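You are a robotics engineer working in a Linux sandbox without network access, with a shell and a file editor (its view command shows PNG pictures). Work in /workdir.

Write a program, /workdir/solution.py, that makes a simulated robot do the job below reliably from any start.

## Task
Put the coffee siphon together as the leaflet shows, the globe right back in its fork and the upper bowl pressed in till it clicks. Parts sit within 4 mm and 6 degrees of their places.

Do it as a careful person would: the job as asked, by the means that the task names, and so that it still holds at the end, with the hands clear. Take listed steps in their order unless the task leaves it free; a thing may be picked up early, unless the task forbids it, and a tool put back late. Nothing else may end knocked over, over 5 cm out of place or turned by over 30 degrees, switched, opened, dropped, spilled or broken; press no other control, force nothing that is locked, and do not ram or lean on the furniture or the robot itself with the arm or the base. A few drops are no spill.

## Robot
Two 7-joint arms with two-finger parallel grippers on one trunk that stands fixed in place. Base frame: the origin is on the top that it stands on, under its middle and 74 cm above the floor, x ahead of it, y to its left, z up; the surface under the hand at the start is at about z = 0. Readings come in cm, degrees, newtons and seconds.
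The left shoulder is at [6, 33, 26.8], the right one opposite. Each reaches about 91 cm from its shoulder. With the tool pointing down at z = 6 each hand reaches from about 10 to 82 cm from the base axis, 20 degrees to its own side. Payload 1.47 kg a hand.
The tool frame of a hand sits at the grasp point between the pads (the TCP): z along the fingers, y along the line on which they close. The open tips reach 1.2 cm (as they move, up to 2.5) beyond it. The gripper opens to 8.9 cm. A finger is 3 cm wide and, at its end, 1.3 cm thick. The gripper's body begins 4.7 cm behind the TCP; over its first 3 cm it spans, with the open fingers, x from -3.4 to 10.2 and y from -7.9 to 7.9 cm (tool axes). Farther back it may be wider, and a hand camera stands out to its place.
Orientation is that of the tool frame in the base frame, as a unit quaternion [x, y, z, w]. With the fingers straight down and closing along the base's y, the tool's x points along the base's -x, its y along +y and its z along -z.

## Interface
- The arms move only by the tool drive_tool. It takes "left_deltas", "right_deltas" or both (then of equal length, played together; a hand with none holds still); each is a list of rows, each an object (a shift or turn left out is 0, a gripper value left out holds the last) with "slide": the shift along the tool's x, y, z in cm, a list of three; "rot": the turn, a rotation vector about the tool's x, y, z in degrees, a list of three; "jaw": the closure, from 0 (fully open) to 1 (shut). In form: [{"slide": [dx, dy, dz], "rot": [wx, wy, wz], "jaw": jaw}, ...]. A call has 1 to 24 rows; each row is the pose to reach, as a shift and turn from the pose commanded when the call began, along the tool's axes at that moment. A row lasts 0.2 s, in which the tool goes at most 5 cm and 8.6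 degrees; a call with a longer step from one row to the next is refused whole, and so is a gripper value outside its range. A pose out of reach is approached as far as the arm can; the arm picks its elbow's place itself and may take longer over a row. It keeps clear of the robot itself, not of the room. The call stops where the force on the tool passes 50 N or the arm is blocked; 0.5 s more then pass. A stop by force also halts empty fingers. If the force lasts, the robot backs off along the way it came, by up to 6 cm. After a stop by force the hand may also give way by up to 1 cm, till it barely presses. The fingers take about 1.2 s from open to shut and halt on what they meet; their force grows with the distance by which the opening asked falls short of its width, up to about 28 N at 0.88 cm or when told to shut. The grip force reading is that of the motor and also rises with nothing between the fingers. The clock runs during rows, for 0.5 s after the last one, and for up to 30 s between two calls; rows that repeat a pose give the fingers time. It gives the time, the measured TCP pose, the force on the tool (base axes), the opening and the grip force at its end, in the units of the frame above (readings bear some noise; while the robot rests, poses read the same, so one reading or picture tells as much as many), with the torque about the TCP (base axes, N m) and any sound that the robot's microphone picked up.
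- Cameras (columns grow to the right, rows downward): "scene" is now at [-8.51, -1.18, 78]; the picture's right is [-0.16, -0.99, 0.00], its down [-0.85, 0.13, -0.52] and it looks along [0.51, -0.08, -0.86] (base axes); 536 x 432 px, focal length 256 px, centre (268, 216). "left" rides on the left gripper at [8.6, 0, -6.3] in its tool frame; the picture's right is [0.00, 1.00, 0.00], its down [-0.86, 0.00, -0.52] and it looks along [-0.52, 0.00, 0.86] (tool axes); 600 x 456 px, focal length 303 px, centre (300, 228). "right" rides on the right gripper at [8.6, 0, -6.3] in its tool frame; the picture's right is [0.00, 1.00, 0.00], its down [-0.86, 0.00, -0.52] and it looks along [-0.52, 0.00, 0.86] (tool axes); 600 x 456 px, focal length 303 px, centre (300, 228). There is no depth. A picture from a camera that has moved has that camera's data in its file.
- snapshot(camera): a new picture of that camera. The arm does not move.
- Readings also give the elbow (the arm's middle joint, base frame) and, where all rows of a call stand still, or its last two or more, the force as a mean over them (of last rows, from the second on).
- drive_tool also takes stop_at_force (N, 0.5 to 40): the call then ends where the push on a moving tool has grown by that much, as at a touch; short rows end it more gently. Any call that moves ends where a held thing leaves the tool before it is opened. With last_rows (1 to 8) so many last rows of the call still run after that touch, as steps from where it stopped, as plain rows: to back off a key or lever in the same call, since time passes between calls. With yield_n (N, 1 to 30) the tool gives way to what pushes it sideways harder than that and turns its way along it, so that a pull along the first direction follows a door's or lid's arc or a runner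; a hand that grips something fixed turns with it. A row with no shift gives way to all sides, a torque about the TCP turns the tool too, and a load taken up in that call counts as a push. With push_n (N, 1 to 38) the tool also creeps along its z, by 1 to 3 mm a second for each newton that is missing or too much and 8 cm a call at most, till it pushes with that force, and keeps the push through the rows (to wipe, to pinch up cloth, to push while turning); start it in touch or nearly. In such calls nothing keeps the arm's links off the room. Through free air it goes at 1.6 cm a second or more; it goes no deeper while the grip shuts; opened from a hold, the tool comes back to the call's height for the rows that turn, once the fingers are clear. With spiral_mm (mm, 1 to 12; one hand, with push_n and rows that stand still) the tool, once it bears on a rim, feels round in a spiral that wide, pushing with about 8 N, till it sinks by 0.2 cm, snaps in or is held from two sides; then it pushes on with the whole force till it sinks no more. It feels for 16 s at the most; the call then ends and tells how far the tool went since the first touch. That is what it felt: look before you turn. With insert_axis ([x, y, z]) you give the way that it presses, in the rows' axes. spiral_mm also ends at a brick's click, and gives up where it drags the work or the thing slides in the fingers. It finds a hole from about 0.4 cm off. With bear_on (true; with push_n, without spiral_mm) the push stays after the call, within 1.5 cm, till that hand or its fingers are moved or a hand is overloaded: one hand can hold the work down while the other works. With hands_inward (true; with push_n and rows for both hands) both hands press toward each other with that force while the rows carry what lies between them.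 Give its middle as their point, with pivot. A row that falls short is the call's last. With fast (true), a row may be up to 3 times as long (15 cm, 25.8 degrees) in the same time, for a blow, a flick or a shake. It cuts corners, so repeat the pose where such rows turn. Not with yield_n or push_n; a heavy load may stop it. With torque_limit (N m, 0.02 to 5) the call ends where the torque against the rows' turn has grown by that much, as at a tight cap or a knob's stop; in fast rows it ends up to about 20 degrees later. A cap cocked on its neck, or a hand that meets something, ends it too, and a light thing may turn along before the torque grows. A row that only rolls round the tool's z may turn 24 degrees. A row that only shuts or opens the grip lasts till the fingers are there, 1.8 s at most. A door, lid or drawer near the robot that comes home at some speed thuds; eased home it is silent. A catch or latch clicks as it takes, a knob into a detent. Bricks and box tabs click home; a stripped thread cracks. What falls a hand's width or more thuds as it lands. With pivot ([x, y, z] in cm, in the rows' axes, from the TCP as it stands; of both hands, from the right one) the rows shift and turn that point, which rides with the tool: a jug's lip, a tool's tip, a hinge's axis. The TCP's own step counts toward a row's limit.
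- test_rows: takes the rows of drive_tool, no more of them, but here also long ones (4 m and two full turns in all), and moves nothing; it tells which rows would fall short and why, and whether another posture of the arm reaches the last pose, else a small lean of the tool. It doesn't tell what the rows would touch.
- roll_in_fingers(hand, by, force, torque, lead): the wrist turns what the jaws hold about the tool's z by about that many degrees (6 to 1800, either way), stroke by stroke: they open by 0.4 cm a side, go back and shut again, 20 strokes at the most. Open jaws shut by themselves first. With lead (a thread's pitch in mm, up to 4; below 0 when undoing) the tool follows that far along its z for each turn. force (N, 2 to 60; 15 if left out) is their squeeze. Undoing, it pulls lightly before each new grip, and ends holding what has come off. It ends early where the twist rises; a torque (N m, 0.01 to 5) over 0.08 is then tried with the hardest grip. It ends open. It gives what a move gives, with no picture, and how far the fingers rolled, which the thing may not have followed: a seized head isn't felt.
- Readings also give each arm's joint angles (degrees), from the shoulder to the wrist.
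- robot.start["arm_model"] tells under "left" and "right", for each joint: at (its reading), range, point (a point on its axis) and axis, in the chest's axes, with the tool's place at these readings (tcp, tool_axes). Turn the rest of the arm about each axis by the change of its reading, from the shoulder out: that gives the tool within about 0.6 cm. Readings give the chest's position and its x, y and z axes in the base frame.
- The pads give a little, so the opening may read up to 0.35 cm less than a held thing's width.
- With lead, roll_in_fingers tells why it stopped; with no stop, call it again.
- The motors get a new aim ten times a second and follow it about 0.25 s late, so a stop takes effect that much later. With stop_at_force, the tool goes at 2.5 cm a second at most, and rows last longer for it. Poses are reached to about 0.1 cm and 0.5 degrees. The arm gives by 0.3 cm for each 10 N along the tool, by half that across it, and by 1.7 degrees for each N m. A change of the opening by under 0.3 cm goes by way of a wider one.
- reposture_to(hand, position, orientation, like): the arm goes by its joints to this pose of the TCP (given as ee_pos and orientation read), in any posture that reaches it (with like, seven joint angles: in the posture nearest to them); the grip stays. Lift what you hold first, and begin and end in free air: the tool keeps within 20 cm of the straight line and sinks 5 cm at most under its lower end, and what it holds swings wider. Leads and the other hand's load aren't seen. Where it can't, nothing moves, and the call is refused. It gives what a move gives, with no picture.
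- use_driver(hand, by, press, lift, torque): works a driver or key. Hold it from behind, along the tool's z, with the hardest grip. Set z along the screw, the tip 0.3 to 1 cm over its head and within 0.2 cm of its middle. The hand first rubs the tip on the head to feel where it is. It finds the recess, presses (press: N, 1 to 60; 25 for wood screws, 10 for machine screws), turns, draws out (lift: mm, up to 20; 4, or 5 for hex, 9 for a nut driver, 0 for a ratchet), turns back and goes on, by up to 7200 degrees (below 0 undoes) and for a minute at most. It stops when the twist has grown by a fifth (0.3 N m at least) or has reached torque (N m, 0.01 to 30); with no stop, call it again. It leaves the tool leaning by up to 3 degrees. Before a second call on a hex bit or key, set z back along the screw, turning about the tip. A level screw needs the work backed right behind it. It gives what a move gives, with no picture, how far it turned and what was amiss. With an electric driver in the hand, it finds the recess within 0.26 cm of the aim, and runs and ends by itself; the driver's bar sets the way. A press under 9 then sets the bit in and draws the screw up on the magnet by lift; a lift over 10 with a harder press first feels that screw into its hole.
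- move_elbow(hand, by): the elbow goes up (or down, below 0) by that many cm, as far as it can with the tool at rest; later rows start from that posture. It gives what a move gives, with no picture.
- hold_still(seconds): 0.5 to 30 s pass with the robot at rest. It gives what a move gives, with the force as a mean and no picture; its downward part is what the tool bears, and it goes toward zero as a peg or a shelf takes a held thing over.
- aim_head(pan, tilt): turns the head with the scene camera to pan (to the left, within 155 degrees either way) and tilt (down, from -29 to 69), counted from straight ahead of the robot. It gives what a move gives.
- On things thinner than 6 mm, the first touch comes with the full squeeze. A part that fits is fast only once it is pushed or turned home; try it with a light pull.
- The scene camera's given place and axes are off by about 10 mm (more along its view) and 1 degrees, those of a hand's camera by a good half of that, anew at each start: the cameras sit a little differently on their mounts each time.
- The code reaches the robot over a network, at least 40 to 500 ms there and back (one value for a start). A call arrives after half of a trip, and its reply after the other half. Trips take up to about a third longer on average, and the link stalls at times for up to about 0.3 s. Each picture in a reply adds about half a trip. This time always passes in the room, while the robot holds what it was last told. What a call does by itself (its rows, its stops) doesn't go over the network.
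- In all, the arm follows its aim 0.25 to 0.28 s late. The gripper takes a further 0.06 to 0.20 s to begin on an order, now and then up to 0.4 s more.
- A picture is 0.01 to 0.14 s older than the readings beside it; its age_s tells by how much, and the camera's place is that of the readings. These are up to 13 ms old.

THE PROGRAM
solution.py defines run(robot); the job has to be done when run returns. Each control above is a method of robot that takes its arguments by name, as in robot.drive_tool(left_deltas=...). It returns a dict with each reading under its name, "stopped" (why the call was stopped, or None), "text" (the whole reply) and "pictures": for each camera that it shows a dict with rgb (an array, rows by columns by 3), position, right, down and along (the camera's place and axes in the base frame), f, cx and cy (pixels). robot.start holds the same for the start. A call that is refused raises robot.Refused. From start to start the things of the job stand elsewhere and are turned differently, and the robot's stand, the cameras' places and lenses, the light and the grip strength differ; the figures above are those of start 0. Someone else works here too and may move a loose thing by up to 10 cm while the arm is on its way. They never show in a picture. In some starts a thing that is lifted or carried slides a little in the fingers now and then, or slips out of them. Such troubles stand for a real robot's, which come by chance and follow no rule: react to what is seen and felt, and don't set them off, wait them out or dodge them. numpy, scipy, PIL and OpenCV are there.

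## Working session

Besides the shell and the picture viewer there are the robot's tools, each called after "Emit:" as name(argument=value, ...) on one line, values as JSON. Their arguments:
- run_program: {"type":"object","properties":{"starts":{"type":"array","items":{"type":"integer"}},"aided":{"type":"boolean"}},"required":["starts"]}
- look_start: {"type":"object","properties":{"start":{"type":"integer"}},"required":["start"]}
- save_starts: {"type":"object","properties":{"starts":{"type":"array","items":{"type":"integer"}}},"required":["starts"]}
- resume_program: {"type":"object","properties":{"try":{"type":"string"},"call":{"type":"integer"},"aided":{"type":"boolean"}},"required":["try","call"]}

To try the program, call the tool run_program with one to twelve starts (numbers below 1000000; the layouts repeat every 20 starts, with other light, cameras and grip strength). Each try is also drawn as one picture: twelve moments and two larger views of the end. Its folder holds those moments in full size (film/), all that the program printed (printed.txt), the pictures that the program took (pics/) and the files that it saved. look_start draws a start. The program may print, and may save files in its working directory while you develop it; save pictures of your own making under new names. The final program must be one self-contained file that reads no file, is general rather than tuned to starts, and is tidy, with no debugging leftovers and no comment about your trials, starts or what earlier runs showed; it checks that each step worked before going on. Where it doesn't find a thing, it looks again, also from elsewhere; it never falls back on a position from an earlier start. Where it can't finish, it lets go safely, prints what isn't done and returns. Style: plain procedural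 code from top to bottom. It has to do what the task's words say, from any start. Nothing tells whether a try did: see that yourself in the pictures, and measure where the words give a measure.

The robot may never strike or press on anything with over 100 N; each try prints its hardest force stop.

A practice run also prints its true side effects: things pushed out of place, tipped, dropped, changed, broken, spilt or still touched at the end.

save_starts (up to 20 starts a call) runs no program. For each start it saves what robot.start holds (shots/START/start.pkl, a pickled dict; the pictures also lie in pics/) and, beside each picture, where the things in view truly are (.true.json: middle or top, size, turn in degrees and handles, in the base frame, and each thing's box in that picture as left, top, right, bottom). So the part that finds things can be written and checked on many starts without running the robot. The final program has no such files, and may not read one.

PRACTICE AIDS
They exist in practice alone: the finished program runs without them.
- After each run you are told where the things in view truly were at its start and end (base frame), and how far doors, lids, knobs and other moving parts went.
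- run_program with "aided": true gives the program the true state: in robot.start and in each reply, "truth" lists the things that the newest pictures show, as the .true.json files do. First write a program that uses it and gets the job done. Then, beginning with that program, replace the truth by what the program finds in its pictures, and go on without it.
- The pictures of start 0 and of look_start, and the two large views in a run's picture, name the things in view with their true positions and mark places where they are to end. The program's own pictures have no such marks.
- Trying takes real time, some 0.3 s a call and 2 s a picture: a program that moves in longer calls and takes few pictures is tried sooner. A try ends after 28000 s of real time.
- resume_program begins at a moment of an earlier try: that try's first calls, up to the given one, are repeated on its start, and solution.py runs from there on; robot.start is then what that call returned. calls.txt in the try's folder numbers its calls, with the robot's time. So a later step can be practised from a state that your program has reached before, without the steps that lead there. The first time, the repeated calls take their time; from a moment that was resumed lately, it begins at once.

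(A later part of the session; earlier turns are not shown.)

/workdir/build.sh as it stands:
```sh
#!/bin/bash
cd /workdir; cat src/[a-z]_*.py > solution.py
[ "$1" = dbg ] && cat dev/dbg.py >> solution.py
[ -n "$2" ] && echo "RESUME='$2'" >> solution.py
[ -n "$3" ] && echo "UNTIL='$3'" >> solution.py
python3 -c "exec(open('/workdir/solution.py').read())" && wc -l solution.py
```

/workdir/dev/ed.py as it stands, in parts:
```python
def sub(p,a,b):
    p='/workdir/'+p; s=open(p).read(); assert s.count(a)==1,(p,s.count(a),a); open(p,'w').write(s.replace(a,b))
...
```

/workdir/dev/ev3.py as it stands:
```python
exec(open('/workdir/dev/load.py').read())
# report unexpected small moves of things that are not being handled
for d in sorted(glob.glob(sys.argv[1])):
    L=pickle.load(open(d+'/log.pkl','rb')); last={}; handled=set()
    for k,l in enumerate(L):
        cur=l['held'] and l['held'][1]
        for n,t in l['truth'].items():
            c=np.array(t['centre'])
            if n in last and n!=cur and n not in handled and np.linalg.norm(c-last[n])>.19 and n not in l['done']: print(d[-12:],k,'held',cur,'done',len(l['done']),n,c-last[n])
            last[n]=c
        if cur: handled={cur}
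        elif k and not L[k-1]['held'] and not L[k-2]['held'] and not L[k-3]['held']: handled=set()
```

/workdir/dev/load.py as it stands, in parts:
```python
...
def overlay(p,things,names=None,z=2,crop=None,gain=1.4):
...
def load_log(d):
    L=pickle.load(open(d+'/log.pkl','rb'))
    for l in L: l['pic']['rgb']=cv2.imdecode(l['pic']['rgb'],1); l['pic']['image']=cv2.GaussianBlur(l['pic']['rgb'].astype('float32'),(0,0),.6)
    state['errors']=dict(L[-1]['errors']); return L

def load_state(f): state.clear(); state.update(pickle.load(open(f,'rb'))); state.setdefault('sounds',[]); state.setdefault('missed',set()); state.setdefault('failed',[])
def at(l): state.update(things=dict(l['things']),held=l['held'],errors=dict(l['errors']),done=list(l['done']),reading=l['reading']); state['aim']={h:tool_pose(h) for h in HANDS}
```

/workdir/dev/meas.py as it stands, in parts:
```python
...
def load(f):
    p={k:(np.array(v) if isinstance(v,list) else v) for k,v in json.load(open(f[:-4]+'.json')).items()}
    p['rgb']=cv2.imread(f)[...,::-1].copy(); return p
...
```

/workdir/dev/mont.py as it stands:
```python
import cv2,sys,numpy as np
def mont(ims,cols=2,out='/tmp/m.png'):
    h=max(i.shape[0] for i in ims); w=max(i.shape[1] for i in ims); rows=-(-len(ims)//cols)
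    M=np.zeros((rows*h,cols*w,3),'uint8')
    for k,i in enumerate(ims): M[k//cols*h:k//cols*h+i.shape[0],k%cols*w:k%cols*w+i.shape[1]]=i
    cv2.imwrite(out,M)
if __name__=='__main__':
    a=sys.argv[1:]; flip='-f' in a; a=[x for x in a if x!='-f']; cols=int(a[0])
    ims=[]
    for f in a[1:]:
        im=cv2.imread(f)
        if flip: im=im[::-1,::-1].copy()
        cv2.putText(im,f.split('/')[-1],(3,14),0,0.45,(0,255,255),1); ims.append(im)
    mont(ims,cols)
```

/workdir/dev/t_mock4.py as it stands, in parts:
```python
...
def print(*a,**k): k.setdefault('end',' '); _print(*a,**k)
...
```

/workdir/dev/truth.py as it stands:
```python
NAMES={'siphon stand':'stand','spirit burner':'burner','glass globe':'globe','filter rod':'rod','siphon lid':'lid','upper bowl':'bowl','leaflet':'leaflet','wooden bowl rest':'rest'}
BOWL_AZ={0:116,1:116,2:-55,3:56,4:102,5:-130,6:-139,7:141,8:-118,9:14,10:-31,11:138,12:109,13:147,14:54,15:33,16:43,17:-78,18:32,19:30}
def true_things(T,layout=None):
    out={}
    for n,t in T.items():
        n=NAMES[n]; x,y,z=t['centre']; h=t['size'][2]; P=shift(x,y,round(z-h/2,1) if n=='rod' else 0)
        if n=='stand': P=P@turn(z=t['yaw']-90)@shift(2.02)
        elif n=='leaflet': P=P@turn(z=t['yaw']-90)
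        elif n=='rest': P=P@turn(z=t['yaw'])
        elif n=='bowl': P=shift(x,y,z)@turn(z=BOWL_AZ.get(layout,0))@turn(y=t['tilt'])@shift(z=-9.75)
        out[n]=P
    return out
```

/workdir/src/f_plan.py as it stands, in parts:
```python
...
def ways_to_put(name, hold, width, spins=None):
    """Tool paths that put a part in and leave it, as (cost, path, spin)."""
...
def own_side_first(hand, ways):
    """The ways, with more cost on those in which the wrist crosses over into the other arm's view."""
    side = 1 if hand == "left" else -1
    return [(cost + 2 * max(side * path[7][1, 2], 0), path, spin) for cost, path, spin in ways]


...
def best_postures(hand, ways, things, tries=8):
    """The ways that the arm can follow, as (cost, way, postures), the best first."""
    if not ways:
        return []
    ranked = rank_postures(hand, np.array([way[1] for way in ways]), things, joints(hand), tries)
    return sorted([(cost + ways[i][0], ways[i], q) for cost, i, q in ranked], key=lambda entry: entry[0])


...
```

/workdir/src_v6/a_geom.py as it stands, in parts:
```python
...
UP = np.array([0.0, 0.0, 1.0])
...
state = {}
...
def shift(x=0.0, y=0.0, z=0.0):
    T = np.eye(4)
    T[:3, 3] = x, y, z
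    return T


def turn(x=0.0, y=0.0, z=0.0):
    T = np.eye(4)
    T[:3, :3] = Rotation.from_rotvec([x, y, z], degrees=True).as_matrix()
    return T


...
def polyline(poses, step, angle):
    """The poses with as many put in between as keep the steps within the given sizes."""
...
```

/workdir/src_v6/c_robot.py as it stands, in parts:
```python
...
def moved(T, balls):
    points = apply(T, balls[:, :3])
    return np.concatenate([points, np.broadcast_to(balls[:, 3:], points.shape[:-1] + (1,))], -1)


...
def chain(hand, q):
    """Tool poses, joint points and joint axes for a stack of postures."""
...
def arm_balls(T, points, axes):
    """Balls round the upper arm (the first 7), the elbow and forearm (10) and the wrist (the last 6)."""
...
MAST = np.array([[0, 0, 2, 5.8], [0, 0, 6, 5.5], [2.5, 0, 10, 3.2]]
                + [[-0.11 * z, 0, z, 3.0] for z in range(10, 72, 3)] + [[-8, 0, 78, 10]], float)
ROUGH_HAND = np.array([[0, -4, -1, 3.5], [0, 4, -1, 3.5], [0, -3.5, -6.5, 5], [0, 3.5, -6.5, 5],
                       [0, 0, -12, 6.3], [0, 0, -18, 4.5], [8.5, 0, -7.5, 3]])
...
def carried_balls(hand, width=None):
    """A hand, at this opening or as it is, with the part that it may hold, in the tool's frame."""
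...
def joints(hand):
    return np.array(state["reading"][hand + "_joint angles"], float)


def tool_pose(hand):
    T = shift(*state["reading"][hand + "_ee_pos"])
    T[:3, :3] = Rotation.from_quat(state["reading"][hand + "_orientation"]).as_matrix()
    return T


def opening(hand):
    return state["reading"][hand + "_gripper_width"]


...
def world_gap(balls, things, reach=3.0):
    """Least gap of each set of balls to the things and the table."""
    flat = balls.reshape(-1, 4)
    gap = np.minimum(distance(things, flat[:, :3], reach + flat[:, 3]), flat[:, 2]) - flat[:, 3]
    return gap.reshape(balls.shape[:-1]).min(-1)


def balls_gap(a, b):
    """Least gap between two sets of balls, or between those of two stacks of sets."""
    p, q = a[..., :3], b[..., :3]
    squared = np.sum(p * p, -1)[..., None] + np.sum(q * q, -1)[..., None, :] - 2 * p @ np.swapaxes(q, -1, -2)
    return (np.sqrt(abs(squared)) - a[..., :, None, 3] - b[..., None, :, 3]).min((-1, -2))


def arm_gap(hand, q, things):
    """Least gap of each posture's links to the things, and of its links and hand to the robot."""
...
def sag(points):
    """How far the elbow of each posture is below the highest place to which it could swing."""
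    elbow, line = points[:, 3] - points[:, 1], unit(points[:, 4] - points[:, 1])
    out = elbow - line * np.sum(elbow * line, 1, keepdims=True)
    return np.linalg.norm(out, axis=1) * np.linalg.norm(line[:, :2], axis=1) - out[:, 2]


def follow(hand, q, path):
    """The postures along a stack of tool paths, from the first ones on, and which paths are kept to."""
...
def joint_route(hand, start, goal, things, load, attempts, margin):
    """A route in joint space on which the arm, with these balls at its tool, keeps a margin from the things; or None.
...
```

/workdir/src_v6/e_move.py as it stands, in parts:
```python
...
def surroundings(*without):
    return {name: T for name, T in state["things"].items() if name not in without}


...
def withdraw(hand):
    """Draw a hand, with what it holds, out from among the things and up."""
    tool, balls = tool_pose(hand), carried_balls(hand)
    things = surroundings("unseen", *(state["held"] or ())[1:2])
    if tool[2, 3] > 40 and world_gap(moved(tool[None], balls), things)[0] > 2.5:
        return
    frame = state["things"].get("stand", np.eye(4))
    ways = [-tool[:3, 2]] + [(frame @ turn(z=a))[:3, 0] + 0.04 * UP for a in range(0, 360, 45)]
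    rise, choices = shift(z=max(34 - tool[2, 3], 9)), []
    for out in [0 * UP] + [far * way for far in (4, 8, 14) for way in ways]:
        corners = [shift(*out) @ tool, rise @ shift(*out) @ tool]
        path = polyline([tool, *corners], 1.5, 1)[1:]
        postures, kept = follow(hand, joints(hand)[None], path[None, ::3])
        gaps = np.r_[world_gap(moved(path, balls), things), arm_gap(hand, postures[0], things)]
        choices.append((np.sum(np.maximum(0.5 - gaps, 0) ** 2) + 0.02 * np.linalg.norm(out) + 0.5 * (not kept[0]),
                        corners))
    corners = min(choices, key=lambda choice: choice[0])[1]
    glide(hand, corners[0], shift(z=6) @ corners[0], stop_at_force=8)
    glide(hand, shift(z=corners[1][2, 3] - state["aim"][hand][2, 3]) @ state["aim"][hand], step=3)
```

```bash
cd /workdir; grep -v "recognise\|in_place\|seems_gone" runs/041_start333/log.txt | cut -c1-200 | head -42; echo; grep -B4 -A10 "Trouble" runs/041_start335/log.txt | cut -c1-200; python dev/ev3.py 'runs/04[01]_*'
```

```text
[40 t95 p9] survey [] stand[ 37.8 -13.3   8.9]@0 rest[20.7 -4.   5.2]@0 leaflet[ 30.1 -58.3  13.3]@0 burner[ 57.3 -16.    2.3]@0 lid[49.6 -1.3  1.5]@0 globe[ 43.3 -32.8   5.6]@0 bowl[26.2  4.8  2.6]@8
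[40 t95 p9] INSTALL burner real 210
[40 t95 p9]  take burner right cost 5.7 tilt 42 w 7.5
[46 t132 p11]   confirm burner:0.81/93 lid:0.84/60 [-0.06 -0.07 -0.  ] err[ 0.01 -0.19 -0.  ] tilt 0.0/0
[49 t136 p12]   confirm burner:0.86/90 lid:0.85/61 [-0.01  0.01 -0.  ] err[ 0.   -0.18 -0.  ] tilt 0.0/0
[52 t147 p12]   lifted w4.82 g21.6 F[-0.6, -0.1, -2.0] M[-0.01, 0.03, -0.03] z11.5
[55 t154 p13]   brought 1.3 90.0 w4.82 g21.4 F[-0.4, 0.0, -0.7] M[0.05, -0.02, 0.01] z10.14
[67 t177 p19] ## Trouble: the stand is not where it was.
[93 t255 p25] survey [] stand[ 30.3 -18.1   8.8]@0 rest[20.7 -4.   5.2]@0 leaflet[ 30.  -58.4  13.3]@0 lid[49.6 -1.3  1.5]@0 globe[ 43.2 -32.8   5.6]@0 bowl[26.2  4.8  2.6]@80 rod[17.5 -0.8 12. ]@0 bu
[97 t269 p26]   brought 3.0 105.0 w4.82 g21.4 F[0.4, 0.0, 0.0] M[0.0, -0.02, 0.0] z8.09
[116 t316 p34]   measure True 3 burner:0.82/195 stand:0.73/1243 slid [ 0.07 -0.05 -0.08  0.91] host [-0.04  0.07 -0.03] err[ 0.07 -0.06 -0.04] tilt 8.0/7
[126 t330 p36]   measure True 2 burner:0.78/146 stand:0.71/714 slid [-0.05 -0.    0.03 -0.14] host [ 0.01  0.01 -0.02] err[ 0.15 -0.12  0.01] tilt 7.7/7
[131 t338 p36]     drive_tool right w4.82 g21.1 F[-0.1, 0.1, -0.3] M[-0.01, -0.04, 0.01] z5.12 stopped in row 7 (right hand): the force on the tool changed by as much as was asked; the  []
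[132 t340 p36]   insert True w4.82 g21.2 F[0.2, 0.4, -0.1] M[-0.03, -0.02, 0.0] z5.12 off [ 0.   -0.03  0.01  0.07  0.16]
[151 t382 p40] INSTALL globe real 648
[151 t382 p40]  take globe right cost 5.8 tilt -0 w 7.5
[157 t393 p42]   confirm globe:0.68/151 [ 0.01  0.04 -0.  ] err[ 0.06 -0.07 -0.01] tilt 0.0/0
[160 t398 p43]   confirm globe:0.68/153 [-0.01  0.02 -0.  ] err[ 0.05 -0.05 -0.01] tilt 0.0/0
[163 t408 p43]   lifted w4.92 g21.6 F[-1.0, 0.3, -0.6] M[-0.04, 0.0, -0.01] z20.2
[171 t453 p45] ## Trouble: there is no way to carry the globe on.
[194 t503 p52] survey ['burner'] stand[ 30.1 -18.1   8.8]@0 rest[20.7 -4.   5.2]@0 leaflet[ 30.1 -58.2  13.3]@0 lid[49.5 -1.2  1.5]@0 bowl[26.2  4.8  2.7]@80 rod[17.5 -0.8 12.1]@0 burner[ 29.2 -19.9  
[198 t517 p53]   brought 0.0 30 w4.88 g21.8 F[-0.9, -0.1, -1.3] M[0.0, -0.01, 0.01] z23.07
[214 t551 p58]   measure True 3 globe:0.72/282 stand:0.69/878 slid [ 0.06 -0.03 -0.12  0.77] host [-0.05  0.08  0.12] err[ 0.01 -0.11  0.05] tilt 0.9/1
[220 t564 p58]     drive_tool right w4.88 g22.0 F[-0.3, 0.1, -0.9] M[0.0, 0.04, 0.06] z19.58 stopped in row 10 (right hand): the force on the tool changed by as much as was asked; the []
[221 t566 p58]   insert False w4.88 g21.7 F[-0.8, 0.2, -1.1] M[-0.03, -0.01, 0.0] z19.65 off [ 2.39 -1.39  0.35 -0.02 -0.03]
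[229 t587 p60]   brought 0.0 30 w4.88 g22.4 F[0.2, -0.8, -0.5] M[0.01, -0.02, -0.02] z23.43
[245 t624 p65]   measure True 3 globe:0.72/266 stand:0.74/943 slid [-0.04  0.04 -0.07 -0.22] host [ 0.12 -0.1  -0.07] err[ 0.   -0.17  0.04] tilt 0.3/0
[255 t641 p67]   measure True 2 globe:0.69/202 stand:0.76/654 slid [-0.02 -0.01 -0.02  0.01] host [-0.01  0.03 -0.  ] err[ 0.02 -0.16 -0.02] tilt 0.4/1
[259 t648 p67]     drive_tool right w4.88 g21.7 F[0.3, -0.2, 0.4] M[-0.03, 0.01, -0.03] z19.34 stopped in row 4 (right hand): the force on the tool changed by as much as was asked; the  []
[260 t650 p67]   insert True w4.88 g21.5 F[-0.4, 0.5, 0.1] M[-0.05, 0.01, -0.01] z19.34 off [ 0.06  0.08  0.01  0.35 -0.17]
[275 t685 p71] INSTALL bowl real 1204
[275 t685 p71]  take bowl right cost 6.2 tilt 70 w 7.0
[282 t713 p73]   confirm bowl:0.60/117 rod:0.72/12 [-0.04  0.   -0.05] err[ 0.05 -0.18  0.2 ] tilt 81.0/79
[285 t718 p74]   confirm bowl:0.61/117 rod:0.00/0 [-0.01 -0.01  0.01] err[ 0.04 -0.19  0.2 ] tilt 80.6/79
[288 t728 p74]   lifted w5.89 g21.6 F[0.0, -0.3, -0.6] M[-0.01, 0.05, 0.03] z12.92
[292 t742 p75]   brought 0.0 60 w5.89 g21.6 F[1.2, 0.5, -1.1] M[-0.02, 0.0, 0.01] z39.31
[307 t777 p80]   measure True 3 bowl:0.63/288 globe:0.74/236 slid [-0.08 -0.04  0.06  3.51] host [-0.05  0.12  0.06] err[ 0.01 -0.09 -0.01] tilt 3.8/4
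[317 t792 p82]   measure True 2 bowl:0.66/234 globe:0.61/137 slid [-0.    0.01 -0.   -0.1 ] host [-0.   -0.   -0.01] err[ 0.04 -0.1  -0.11] tilt 0.2/0
[322 t802 p82]     drive_tool right w5.89 g21.6 F[1.1, 0.6, -2.3] M[-0.03, -0.03, -0.02] z26.31 stopped in row 15 (right hand): the force on the tool changed by as much as was asked; the ['heard: snap
[324 t806 p82]     drive_tool right w5.89 g21.9 F[0.3, -1.4, -0.6] M[-0.07, 0.0, 0.0] z26.32 None []
[325 t807 p82]     drive_tool right w5.89 g21.5 F[-0.8, -1.6, 2.1] M[-0.16, 0.1, 0.02] z26.32 None []
[326 t808 p82]     drive_tool right w5.89 g21.8 F[-1.5, -0.5, 6.4] M[-0.12, 0.07, -0.01] z26.32 None []

[222 t497 p51]   brought 1.8 [ 46.21 -38.29   0.56] w3.14 g28.0 F[0.1, -0.6, -1.3] M[-0.05, 0.01, -0.03] z12.68
[224 t503 p51]     drive_tool left w3.14 g28.3 F[-0.3, 0.4, 0.7] M[0.0, 0.02, 0.0] z3.81 stopped in row 6 (left hand): the force on the tool changed by as much as was asked; the c []
[229 t511 p52]   seems_gone rest ['scene'] rest:0.32/117 err[-1.19 -1.86 -0.  ] tilt 0.0/0
[232 t511 p55]   seems_gone rest ['scene', 'left', 'right'] rest:0.41/72 err[-1.19 -1.86 -0.  ] tilt 0.0/0
[232 t511 p55] ## Trouble: the rest is not where it was.
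[279 t620 p66]   recognise stand True 1 stand:0.76/2428
[279 t620 p66]   recognise rest False 1 rest:0.23/2007
[279 t620 p66]   recognise rest True 6 rest:0.74/2030
[279 t620 p66]   recognise leaflet True 1 leaflet:0.61/2310
[279 t620 p66]   in_place burner True 11 burner:0.64/412 [ 0.02 -0.01  0.01] 1.3 err[-0.11 -0.    0.02] tilt 1.3/0
[279 t620 p66]   in_place globe True 11 globe:0.76/721 [-0.01  0.06  0.02] 0.1 err[-0.04 -0.03  0.03] tilt 0.1/0
[279 t620 p66]   recognise lid True 1 lid:0.86/358
[279 t620 p66]   recognise rod False 1 rod:0.17/381
[279 t620 p66]   recognise bowl True 8 bowl:0.62/572
[279 t620 p66]   recognise rod True 2 rod:0.15/346
040_start307 31 held None done 1 globe [-14.    0.   -2.1]
040_start307 31 held None done 1 lid [-0.3  0.8  0. ]
040_start307 31 held None done 1 bowl [0.3 0.4 0. ]
040_start311 10 held None done 0 burner [-5.2 -6.4  0. ]
040_start314 27 held None done 1 globe [-1.  -0.4  0. ]
040_start317 12 held None done 0 burner [ 0.3 -1.   0. ]
040_start318 28 held None done 1 globe [11.3 11.3 -2. ]
040_start319 11 held None done 0 globe [ 0.4  0.  -2. ]
041_start320 38 held None done 1 bowl [0.3 0.1 0. ]
041_start324 10 held None done 0 burner [-0.2  9.6  0. ]
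041_start327 32 held globe done 1 bowl [0.3 0.4 0. ]
041_start329 44 held bowl done 2 rod [-0.3 -0.3  0. ]
041_start329 44 held bowl done 2 rest [-0.2 -0.2  0. ]
041_start329 76 held None done 4 lid [ 7.5 -5.2  0. ]
041_start333 15 held burner done 0 stand [-7.5 -4.8  0. ]
041_start335 50 held bowl done 2 rod [1.5 2.  0. ]
041_start335 50 held bowl done 2 rest [1.1 1.8 0. ]
041_start339 27 held None done 0 globe [-12.   -0.8  -2. ]
041_start339 92 held None done 2 bowl [6.5 5.5 0. ]
041_start347 32 held globe done 1 bowl [0.3 0.4 0. ]
041_start347 104 held None done 4 lid [ 0.2 -0.1  0. ]
```

```bash
cd /workdir; grep -B14 "Trouble" runs/041_start335/log.txt | cut -c1-220; sed -n 14,24p runs/041_start333/log.txt | cut -c1-200; cat > /tmp/a.py <<'E'
exec(open('/workdir/dev/load.py').read())
d='runs/041_start335'
load_state(d+'/state_t232.pkl'); L=load_log(d)
ims=[]
for i in range(45,53):
    at(L[i]); p=L[i]['pic']; print(i,p['camera'],L[i]['held'] and L[i]['held'][:2],L[i]['truth']['rest']['centre'],L[i]['truth']['bowl']['centre'],L[i]['reading']['time_s'])
    ims.append(cv2.resize(overlay(p,L[i]['things'],['rest'],2,(np.array([18,-4,5.]),300),1.2),(360,360)))
cv2.imwrite('/tmp/v.png',np.vstack([np.hstack(ims[k:k+4]) for k in (0,4)]))
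E
OMP_NUM_THREADS=1 python /tmp/a.py
```

```text
[178 t374 p42]   measure True 2 globe:0.68/182 stand:0.70/873 slid [ 0.02 -0.   -0.03 -0.09] host [-0.   -0.01 -0.02] err[-0.14 -0.06 -0.06] tilt 0.2/1
[179 t377 p42]     drive_tool right w4.91 g25.7 F[0.0, 0.0, -0.9] M[-0.05, 0.01, 0.0] z19.4 stopped in row 1 (right hand): the force on the tool changed by as much as was asked; the  []
[181 t380 p42]     drive_tool right w4.91 g26.0 F[-0.4, 0.1, -0.6] M[0.0, 0.02, -0.03] z19.02 stopped in row 3 (right hand): the force on the tool changed by as much as was asked; the  []
[182 t382 p42]   insert True w4.91 g25.6 F[-0.1, -0.2, 0.2] M[0.02, 0.01, -0.03] z19.02 off [-0.03 -0.05 -0.03 -0.19 -0.08]
[188 t389 p44]   in_place globe True 2 globe:0.67/238 [ 0.13 -0.03  0.01] 0.8 err[ 0.06 -0.09  0.02] tilt 0.8/0
[195 t403 p46] INSTALL bowl real 774
[195 t403 p46]  take bowl left cost 15.5 tilt 70 w 5.7
[205 t452 p48]   confirm bowl:0.65/126 rod:0.00/0 [ 0.12 -0.01 -0.01] err[-0.1  -0.15 -0.01] tilt 77.3/77
[208 t456 p49]   confirm bowl:0.67/132 rod:0.00/0 [0.03 0.   0.01] err[-0.07 -0.15  0.  ] tilt 76.6/77
[211 t466 p49]   lifted w3.14 g27.8 F[0.3, -0.6, -1.6] M[-0.05, 0.03, 0.0] z11.85
[222 t497 p51]   brought 1.8 [ 46.21 -38.29   0.56] w3.14 g28.0 F[0.1, -0.6, -1.3] M[-0.05, 0.01, -0.03] z12.68
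[224 t503 p51]     drive_tool left w3.14 g28.3 F[-0.3, 0.4, 0.7] M[0.0, 0.02, 0.0] z3.81 stopped in row 6 (left hand): the force on the tool changed by as much as was asked; the c []
[229 t511 p52]   seems_gone rest ['scene'] rest:0.32/117 err[-1.19 -1.86 -0.  ] tilt 0.0/0
[232 t511 p55]   seems_gone rest ['scene', 'left', 'right'] rest:0.41/72 err[-1.19 -1.86 -0.  ] tilt 0.0/0
[232 t511 p55] ## Trouble: the rest is not where it was.
[93 t255 p25]   recognise leaflet True 1 leaflet:0.69/289
[93 t255 p25]   recognise lid True 1 lid:0.89/156
[93 t255 p25]   recognise globe True 1 globe:0.74/186
[93 t255 p25]   recognise bowl True 1 bowl:0.56/321
[93 t255 p25]   recognise rod True 1 rod:0.62/152
[93 t255 p25] survey [] stand[ 30.3 -18.1   8.8]@0 rest[20.7 -4.   5.2]@0 leaflet[ 30.  -58.4  13.3]@0 lid[49.6 -1.3  1.5]@0 globe[ 43.2 -32.8   5.6]@0 bowl[26.2  4.8  2.6]@80 rod[17.5 -0.8 12. ]@0 bu
[97 t269 p26]   brought 3.0 105.0 w4.82 g21.4 F[0.4, 0.0, 0.0] M[0.0, -0.02, 0.0] z8.09
[99 t271 p27]   seems_gone rest ['right'] rest:0.28/113 err[ 0.01 -0.12 -0.  ] tilt 0.0/0
[116 t316 p34]   measure True 3 burner:0.82/195 stand:0.73/1243 slid [ 0.07 -0.05 -0.08  0.91] host [-0.04  0.07 -0.03] err[ 0.07 -0.06 -0.04] tilt 8.0/7
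[126 t330 p36]   measure True 2 burner:0.78/146 stand:0.71/714 slid [-0.05 -0.    0.03 -0.14] host [ 0.01  0.01 -0.02] err[ 0.15 -0.12  0.01] tilt 7.7/7
[131 t338 p36]     drive_tool right w4.82 g21.1 F[-0.1, 0.1, -0.3] M[-0.01, -0.04, 0.01] z5.12 stopped in row 7 (right hand): the force on the tool changed by as much as was asked; the  []
45 scene None [18.9, -2.0, 5.2] [13.9, -7.9, 2.8] 398.5
46 scene None [18.9, -2.0, 5.2] [13.9, -7.9, 2.8] 434.3
47 left None [18.9, -2.0, 5.2] [13.9, -7.9, 2.8] 452.4
48 left None [18.9, -2.0, 5.2] [13.9, -7.9, 2.8] 455.8
49 scene ('left', 'bowl') [18.9, -2.0, 5.2] [8.6, -11.2, 10.6] 466.9
50 scene ('left', 'bowl') [20.0, -0.2, 5.2] [8.6, -7.2, 32.9] 485.3
51 scene None [20.0, -0.2, 5.2] [52.5, -30.9, 2.5] 510.8
52 scene None [20.0, -0.2, 5.2] [52.5, -30.9, 2.5] 510.8
```

View /tmp/v.png

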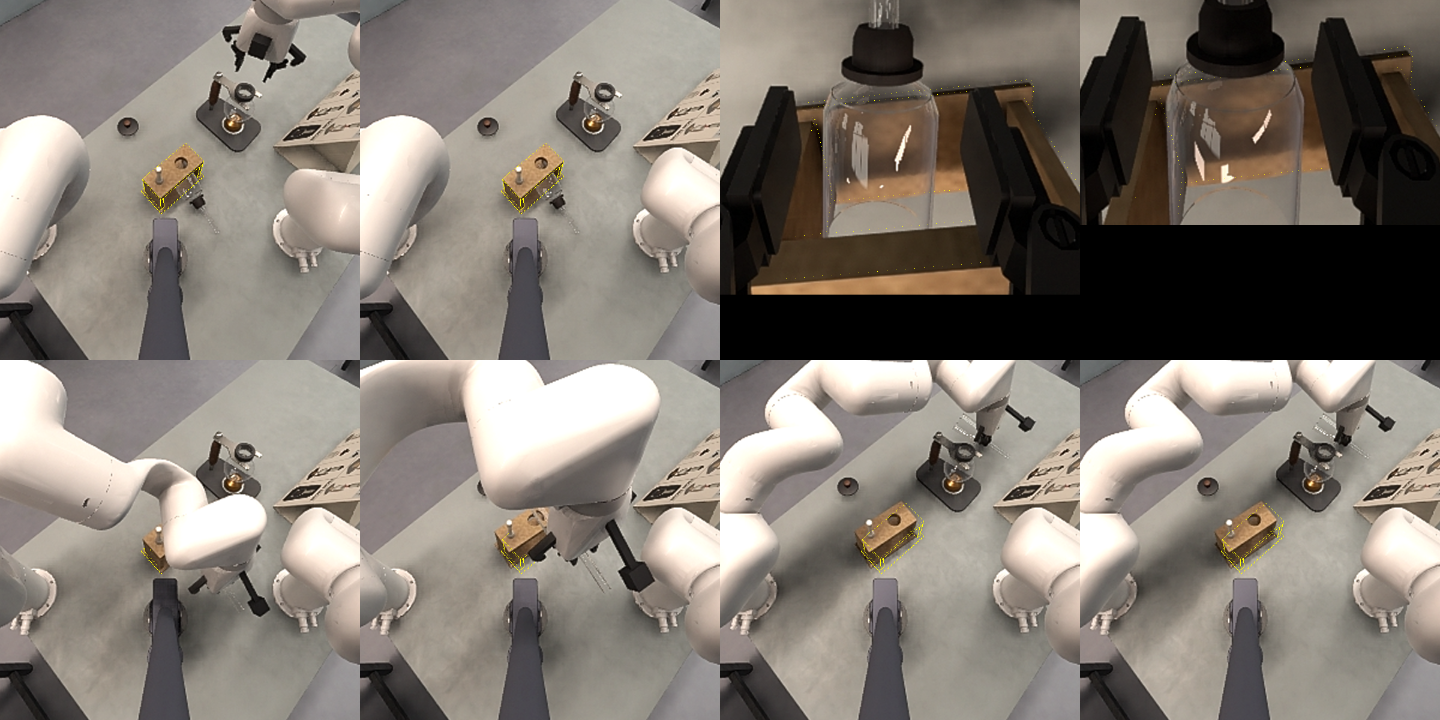

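```bash
cd /workdir; sed -n 208,222p runs/041_start335/calls.txt | cut -c1-260; sed -n 160,172p runs/041_start333/calls.txt | cut -c1-200; cat > /tmp/a.py <<'E'
exec(open('/workdir/dev/load.py').read())
d='runs/041_start335'
load_state(d+'/state_t232.pkl'); L=load_log(d)
at(L[49]); print(tool_pose('left'),joints('left'))
print(L[50]['reading']['left_ee_pos'],L[50]['reading']['left_joint angles'])
h='left'; th=surroundings('bowl')
print('gap load',world_gap(moved(tool_pose(h)[None],carried_balls(h)),th),'arm',arm_gap(h,joints(h)[None],th),arm_gap(h,joints(h)[None],{}))
def glide(hand,*poses,**k):
    path=polyline([state['aim'][hand],*poses],1,1); print('glide',poses[0][:3,3],poses[-1][:3,3]); 
    print(world_gap(moved(path,carried_balls(h)),th).round(1)); state['aim'][hand]=poses[-1]
withdraw(h)
E
OMP_NUM_THREADS=1 python /tmp/a.py
```

```text
208 455.9 s snapshot
209 458.1 s drive_tool
210 459.5 s drive_tool
211 465.7 s drive_tool
212 466.9 s hold_still
213 467.0 s snapshot
214 482.3 s drive_tool
215 484.1 s drive_tool
216 485.3 s hold_still
217 485.4 s snapshot
218 488.2 s drive_tool
219 490.2 s drive_tool
220 492.1 s drive_tool
221 494.3 s drive_tool
222 497.1 s drive_tool
160 398.6 s snapshot
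161 401.5 s drive_tool
162 403.8 s drive_tool
163 408.5 s drive_tool
164 410.5 s hold_still
165 410.9 s snapshot
166 428.6 s drive_tool
167 430.1 s drive_tool
168 431.9 s hold_still
169 432.3 s snapshot
170 451.4 s drive_tool
171 452.6 s drive_tool
172 454.0 s aim_head
[[ -0.84  -0.53  -0.1    6.82]
 [ -0.52   0.85  -0.06 -12.38]
 [  0.11   0.    -0.99  11.84]
 [  0.     0.     0.     1.  ]] [ 46.9   5.4  40.3 132.6   3.5  40.3 -63.8]
[6.8, -8.38, 34.13] [46.8, -18.5, 32.7, 114.4, 16.3, 79.5, -72.6]
gap load [1.27] arm [1.11] [1.11]
glide [ 6.7  -8.38 12.  ] [ 6.7  -8.38 18.  ]
[ 1.3  0.8  0.3 -0.2 -0.4 -0.4  0.4  1.4  1.6  1.5  1.4  1.3]
glide [ 6.7  -8.38 34.16] [ 6.7  -8.38 34.16]
[ 1.3  1.4  1.6  2.1  2.9  3.   3.9  4.8  5.7  6.6  7.5  8.4  9.3 10.2 11.1 12.  12.9 13.9]
```

```bash
cd /workdir; cat > /tmp/a.py <<'E'
exec(open('/workdir/dev/load.py').read())
d='runs/041_start335'
load_state(d+'/state_t232.pkl'); L=load_log(d)
at(L[49]); hand='left'
tool, balls = tool_pose(hand), carried_balls(hand)
things = surroundings("unseen", *(state["held"] or ())[1:2])
frame = state["things"].get("stand", np.eye(4))
ways = [-tool[:3, 2]] + [(frame @ turn(z=a))[:3, 0] + 0.04 * UP for a in range(0, 360, 45)]
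rise, choices = shift(z=max(34 - tool[2, 3], 9)), []
for out in [0 * UP] + [far * way for far in (4, 8) for way in ways]:
    corners = [shift(*out) @ tool, rise @ shift(*out) @ tool]
    path = polyline([tool, *corners], 1.5, 1)[1:]
    postures, kept = follow(hand, joints(hand)[None], path[None, ::3])
    fr=chain(hand,postures[0])
    print(out,kept,'load',world_gap(moved(path, balls), things).min().round(1),'arm',arm_gap(hand, postures[0], things).round(1),'world',world_gap(arm_balls(*fr),things).min().round(1),'mast',balls_gap(arm_balls(*fr),MAST).min().round(1),balls_gap(moved(fr[0],ROUGH_HAND),MAST).min().round(1))
E
OMP_NUM_THREADS=1 python /tmp/a.py; grep -l "no way to carry" runs/0[34]*/printed.txt
```

```text
[0. 0. 0.] [ True] load 1.3 arm [ 1.1 -0.7 -1.5 -2.9 -2.6 -3.1] world 12.4 mast 2.0 2.9
[0.39 0.24 3.97] [ True] load 1.4 arm [ 1.1 -0.7 -1.6 -2.6 -2.4 -2.5] world 12.4 mast 2.0 2.9
[-2.74 -2.91  0.16] [ True] load 2.6 arm [ 1.1 -2.4 -4.2 -5.4 -6.6 -6.7] world 12.4 mast 1.8 2.9
[ 0.12 -4.    0.16] [ True] load 2.1 arm [ 1.1 -2.9 -4.8 -5.3 -6.4 -5.6] world 12.4 mast 2.0 2.9
[ 2.91 -2.74  0.16] [ True] load 0.9 arm [ 1.1 -1.2 -2.7 -5.2 -5.2 -3. ] world 12.4 mast 2.0 2.9
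[4.   0.12 0.16] [ True] load -0.6 arm [ 1.1  1.8 -0.7 -2.8 -2.8 -0.8] world 12.4 mast 2.0 2.9
[2.74 2.91 0.16] [ True] load -0.6 arm [1.1 3.2 1.8 0.1 0.1 1. ] world 12.4 mast 2.0 2.3
[-0.12  4.    0.16] [ True] load -0.4 arm [1.1 0.4 0.8 1.1 0.7 0.4] world 12.4 mast 0.4 0.3
[-2.91  2.74  0.16] [ True] load 1.4 arm [ 1.1 -1.6 -1.3 -1.  -1.  -1.6] world 12.4 mast -1.6 -0.0
[-4.   -0.12  0.16] [ True] load 2.3 arm [ 1.1 -1.  -1.5 -3.  -3.9 -4.6] world 12.4 mast -1.0 1.9
[0.78 0.47 7.95] [ True] load 1.4 arm [ 1.1 -0.5 -1.2 -2.2 -1.8 -2.2 -2.4] world 12.4 mast 2.0 2.9
[-5.49 -5.82  0.32] [ True] load 2.6 arm [ 1.1 -3.  -5.  -6.5 -7.6 -9.3 -9.8] world 12.4 mast 2.0 2.9
[ 0.24 -8.    0.32] [ True] load 2.1 arm [ 1.1 -3.7 -6.4 -8.2 -9.  -8.8 -8.1] world 12.4 mast 2.0 2.9
[ 5.82 -5.49  0.32] [ True] load 0.8 arm [ 1.1 -1.4 -2.8 -5.1 -7.8 -7.8 -4.1] world 12.4 mast 2.0 2.9
[8.   0.24 0.32] [ True] load -0.9 arm [ 1.1  2.5  1.6 -0.3 -2.2 -2.2 -0.2] world 12.4 mast 2.0 2.9
[5.49 5.82 0.32] [ True] load -0.9 arm [1.1 2.7 3.9 4.1 2.7 2.8 4.1] world 12.3 mast 2.0 1.7
[-0.24  8.    0.32] [ True] load -0.8 arm [ 1.1 -0.5 -0.5  0.6  1.1  1.7  2.2] world 12.4 mast 0.2 -1.5
[-5.82  5.49  0.32] [ True] load 1.4 arm [ 1.1 -2.6 -4.3 -4.  -3.7 -3.1 -2.6] world 12.4 mast -4.3 -3.8
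[-8.   -0.24  0.32] [ True] load 2.3 arm [ 1.1 -1.9 -3.6 -3.4 -3.3 -3.2 -4.7] world 12.4 mast -3.6 1.3
runs/038_start219/printed.txt
runs/041_start333/printed.txt
```

```bash
cd /workdir; python - <<'E'
exec(open('dev/ed.py').read())
sub('src/e_move.py','''        gaps = np.r_[world_gap(moved(path, balls), things), arm_gap(hand, postures[0], things)]
        choices.append((np.sum(np.maximum(0.5 - gaps, 0) ** 2) + 0.02 * np.linalg.norm(out) + 0.5 * (not kept[0]),
                        corners))
''','''        gaps = np.r_[world_gap(moved(path, balls), things), world_gap(arm_balls(*chain(hand, postures[0])), things)]
        to_things, to_robot = (np.sum(np.maximum(0.5 - g, 0) ** 2) for g in (gaps, arm_gap(hand, postures[0], things)))
        choices.append((to_things + 0.01 * to_robot + 0.02 * np.linalg.norm(out) + 0.5 * (not kept[0]), corners))
''')
E
awk 'length>120' src/*.py
cat > /tmp/a.py <<'E'
exec(open('/workdir/dev/load.py').read())
d='runs/041_start335'
load_state(d+'/state_t232.pkl'); L=load_log(d)
at(L[49]); h='left'; th=surroundings('bowl')
def glide(hand,*poses,**k):
    path=polyline([state['aim'][hand],*poses],1,1); print('glide',poses[0][:3,3],poses[-1][:3,3]); 
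    print(world_gap(moved(path,carried_balls(h)),th).round(1)); state['aim'][hand]=poses[-1]
withdraw(h)
d='runs/041_start333'
load_state(d+'/state_t171.pkl'); L=load_log(d)
for i in (43,44,52):
    at(L[i]); h='right'; th=surroundings('globe'); print(i,tool_pose(h)[:3,3],joints(h),joints('left'),tool_pose('left')[:3,3],'arm gap',arm_gap(h,joints(h)[None],th),arm_gap(h,joints(h)[None],{}),'sag',sag(chain(h,joints(h))[1]))
    ways=own_side_first(h,ways_to_put('globe',state['held'][2],opening(h))); r=best_postures(h,ways,th); print(len(ways),len(r))
    for c,w,q in r[:10]: print('  ',round(c,1),w[2],q[0].round(),arm_gap(h,q[:1],{}).round(1),[bool(joint_route(h,joints(h),q[0],th,carried_balls(h),n,m)) for n,m in ((0,2.5),(60,2.5))])
E
OMP_NUM_THREADS=1 python /tmp/a.py
```

```text
glide [ 3.91 -9.64 12.  ] [ 3.91 -9.64 18.  ]
[1.3 1.4 1.4 1.5 1.6 1.7 1.8 2.4 3.1 3.7 3.8 3.8]
glide [ 3.91 -9.64 34.16] [ 3.91 -9.64 34.16]
[ 3.8  3.8  3.8  3.9  4.2  4.6  5.2  5.9  6.7  7.5  8.3  9.2 10.  10.9 11.8 12.7 13.6 14.5]
43 [ 43.17 -32.7   20.16] [-60.7 -31.1  55.  137.5  27.8  64.6  31.6] [-24.4 -57.3 -20.  128.9  -9.7  76.7  24.8] [23.35 57.19 45.74] arm gap [8.12] [10.17] sag [2.99]
24 22
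   4.4 15 [ -9. -62.  19. 159.  17.  83. 102.] [4.] [False, True]
   4.5 345 [ -9. -62.  19. 159.  17.  83. 132.] [4.8] [False, True]
   4.6 0 [-10. -63.  20. 158.  18.  83. 116.] [4.2] [False, True]
   4.7 75 [-15. -65.  24. 158.  21.  85.  37.] [4.4] [False, True]
   4.7 120 [-14. -64.  23. 158.  20.  84.  -7.] [6.5] [False, True]
   4.9 165 [-13. -64.  22. 159.  20.  84. -52.] [4.4] [False, True]
   5.2 45 [-14. -64.  23. 158.  20.  84.  69.] [3.5] [False, True]
   5.2 135 [-17. -66.  25. 158.  22.  85. -24.] [5.6] [False, True]
   5.2 150 [-16. -66.  24. 158.  22.  85. -39.] [4.8] [False, True]
   5.5 135 [-19. -67.  26. 158.  24.  86. -26.] [5.4] [False, True]
44 [ 43.14 -32.67  33.93] [-60.9 -33.4  45.5 118.   23.   87.1  32.6] [-24.4 -57.3 -20.  128.9  -9.7  76.7  24.8] [23.35 57.19 45.74] arm gap [8.18] [10.23] sag [2.9]
24 20
   4.8 60 [-15. -64.  23. 158.  21.  85.  53.] [3.8] [False, False]
   4.9 60 [-15. -65.  24. 158.  21.  85.  52.] [3.7] [False, False]
   5.0 165 [-14. -65.  23. 159.  20.  84. -52.] [4.3] [False, False]
   5.1 165 [-16. -65.  24. 158.  21.  85. -53.] [4.1] [False, False]
   5.3 150 [-18. -66.  25. 158.  23.  86. -40.] [4.7] [False, False]
   5.6 135 [-21. -67.  27. 158.  25.  87. -27.] [5.2] [False, False]
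   6.2 60 [ 47. -63. -21. 158. -19.  84.  98.] [3.6] [False, True]
   6.2 195 [-16. -65.  24. 158.  22.  85. -84.] [3.1] [False, False]
   6.4 30 [-19. -66.  26. 158.  23.  86.  79.] [2.8] [False, False]
   6.9 255 [ -21.  -67.   26.  158.   24.   87. -147.] [3.2] [False, False]
52 [ 43.15 -32.67  42.92] [-62.9 -28.   44.  100.2  19.2 100.2  35.4] [-54.  -11.7  11.   88.4  -8.6 112.7 101.9] [28.84 58.71 46.68] arm gap [7.7] [13.11] sag [1.96]
24 18
   4.6 105 [-12. -64.  21. 159.  19.  84.  10.] [6.3] [False, True]
   4.6 90 [-13. -64.  22. 159.  20.  84.  24.] [5.3] [False, True]
   5.3 165 [-15. -65.  23. 159.  21.  85. -53.] [4.1] [False, True]
   5.6 150 [-19. -67.  25. 158.  23.  86. -41.] [4.5] [False, True]
   6.0 135 [-22. -68.  28. 158.  25.  88. -29.] [5.] [False, True]
   6.2 330 [-11. -63.  21. 159.  19.  83. 145.] [2.7] [False, True]
   6.3 75 [ 47. -63. -21. 159. -19.  84.  83.] [3.5] [False, True]
   6.6 90 [ 48. -64. -22. 159. -20.  84.  69.] [3.6] [False, True]
   6.6 330 [-13. -64.  22. 158.  20.  84. 143.] [2.5] [False, True]
   6.9 60 [ 49. -64. -22. 158. -20.  84. 100.] [3.2] [False, True]
```

```bash
cd /workdir && ./build.sh && wc -l solution.py && awk 'length>120' solution.py | head && grep -n -i -E "dbg|debug|truth|pickle|open\(|trial|start [0-9]|earlier run" solution.py | head -20; ls runs | tail -30
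```

```text
2042 solution.py
2042 solution.py
039_start250
039_start254
039_start255
039_start257
039_start258
039_start299
040_start301
040_start302
040_start303
040_start305
040_start306
040_start307
040_start308
040_start311
040_start314
040_start317
040_start318
040_start319
041_start320
041_start324
041_start327
041_start329
041_start330
041_start332
041_start333
041_start335
041_start336
041_start338
041_start339
041_start347
```

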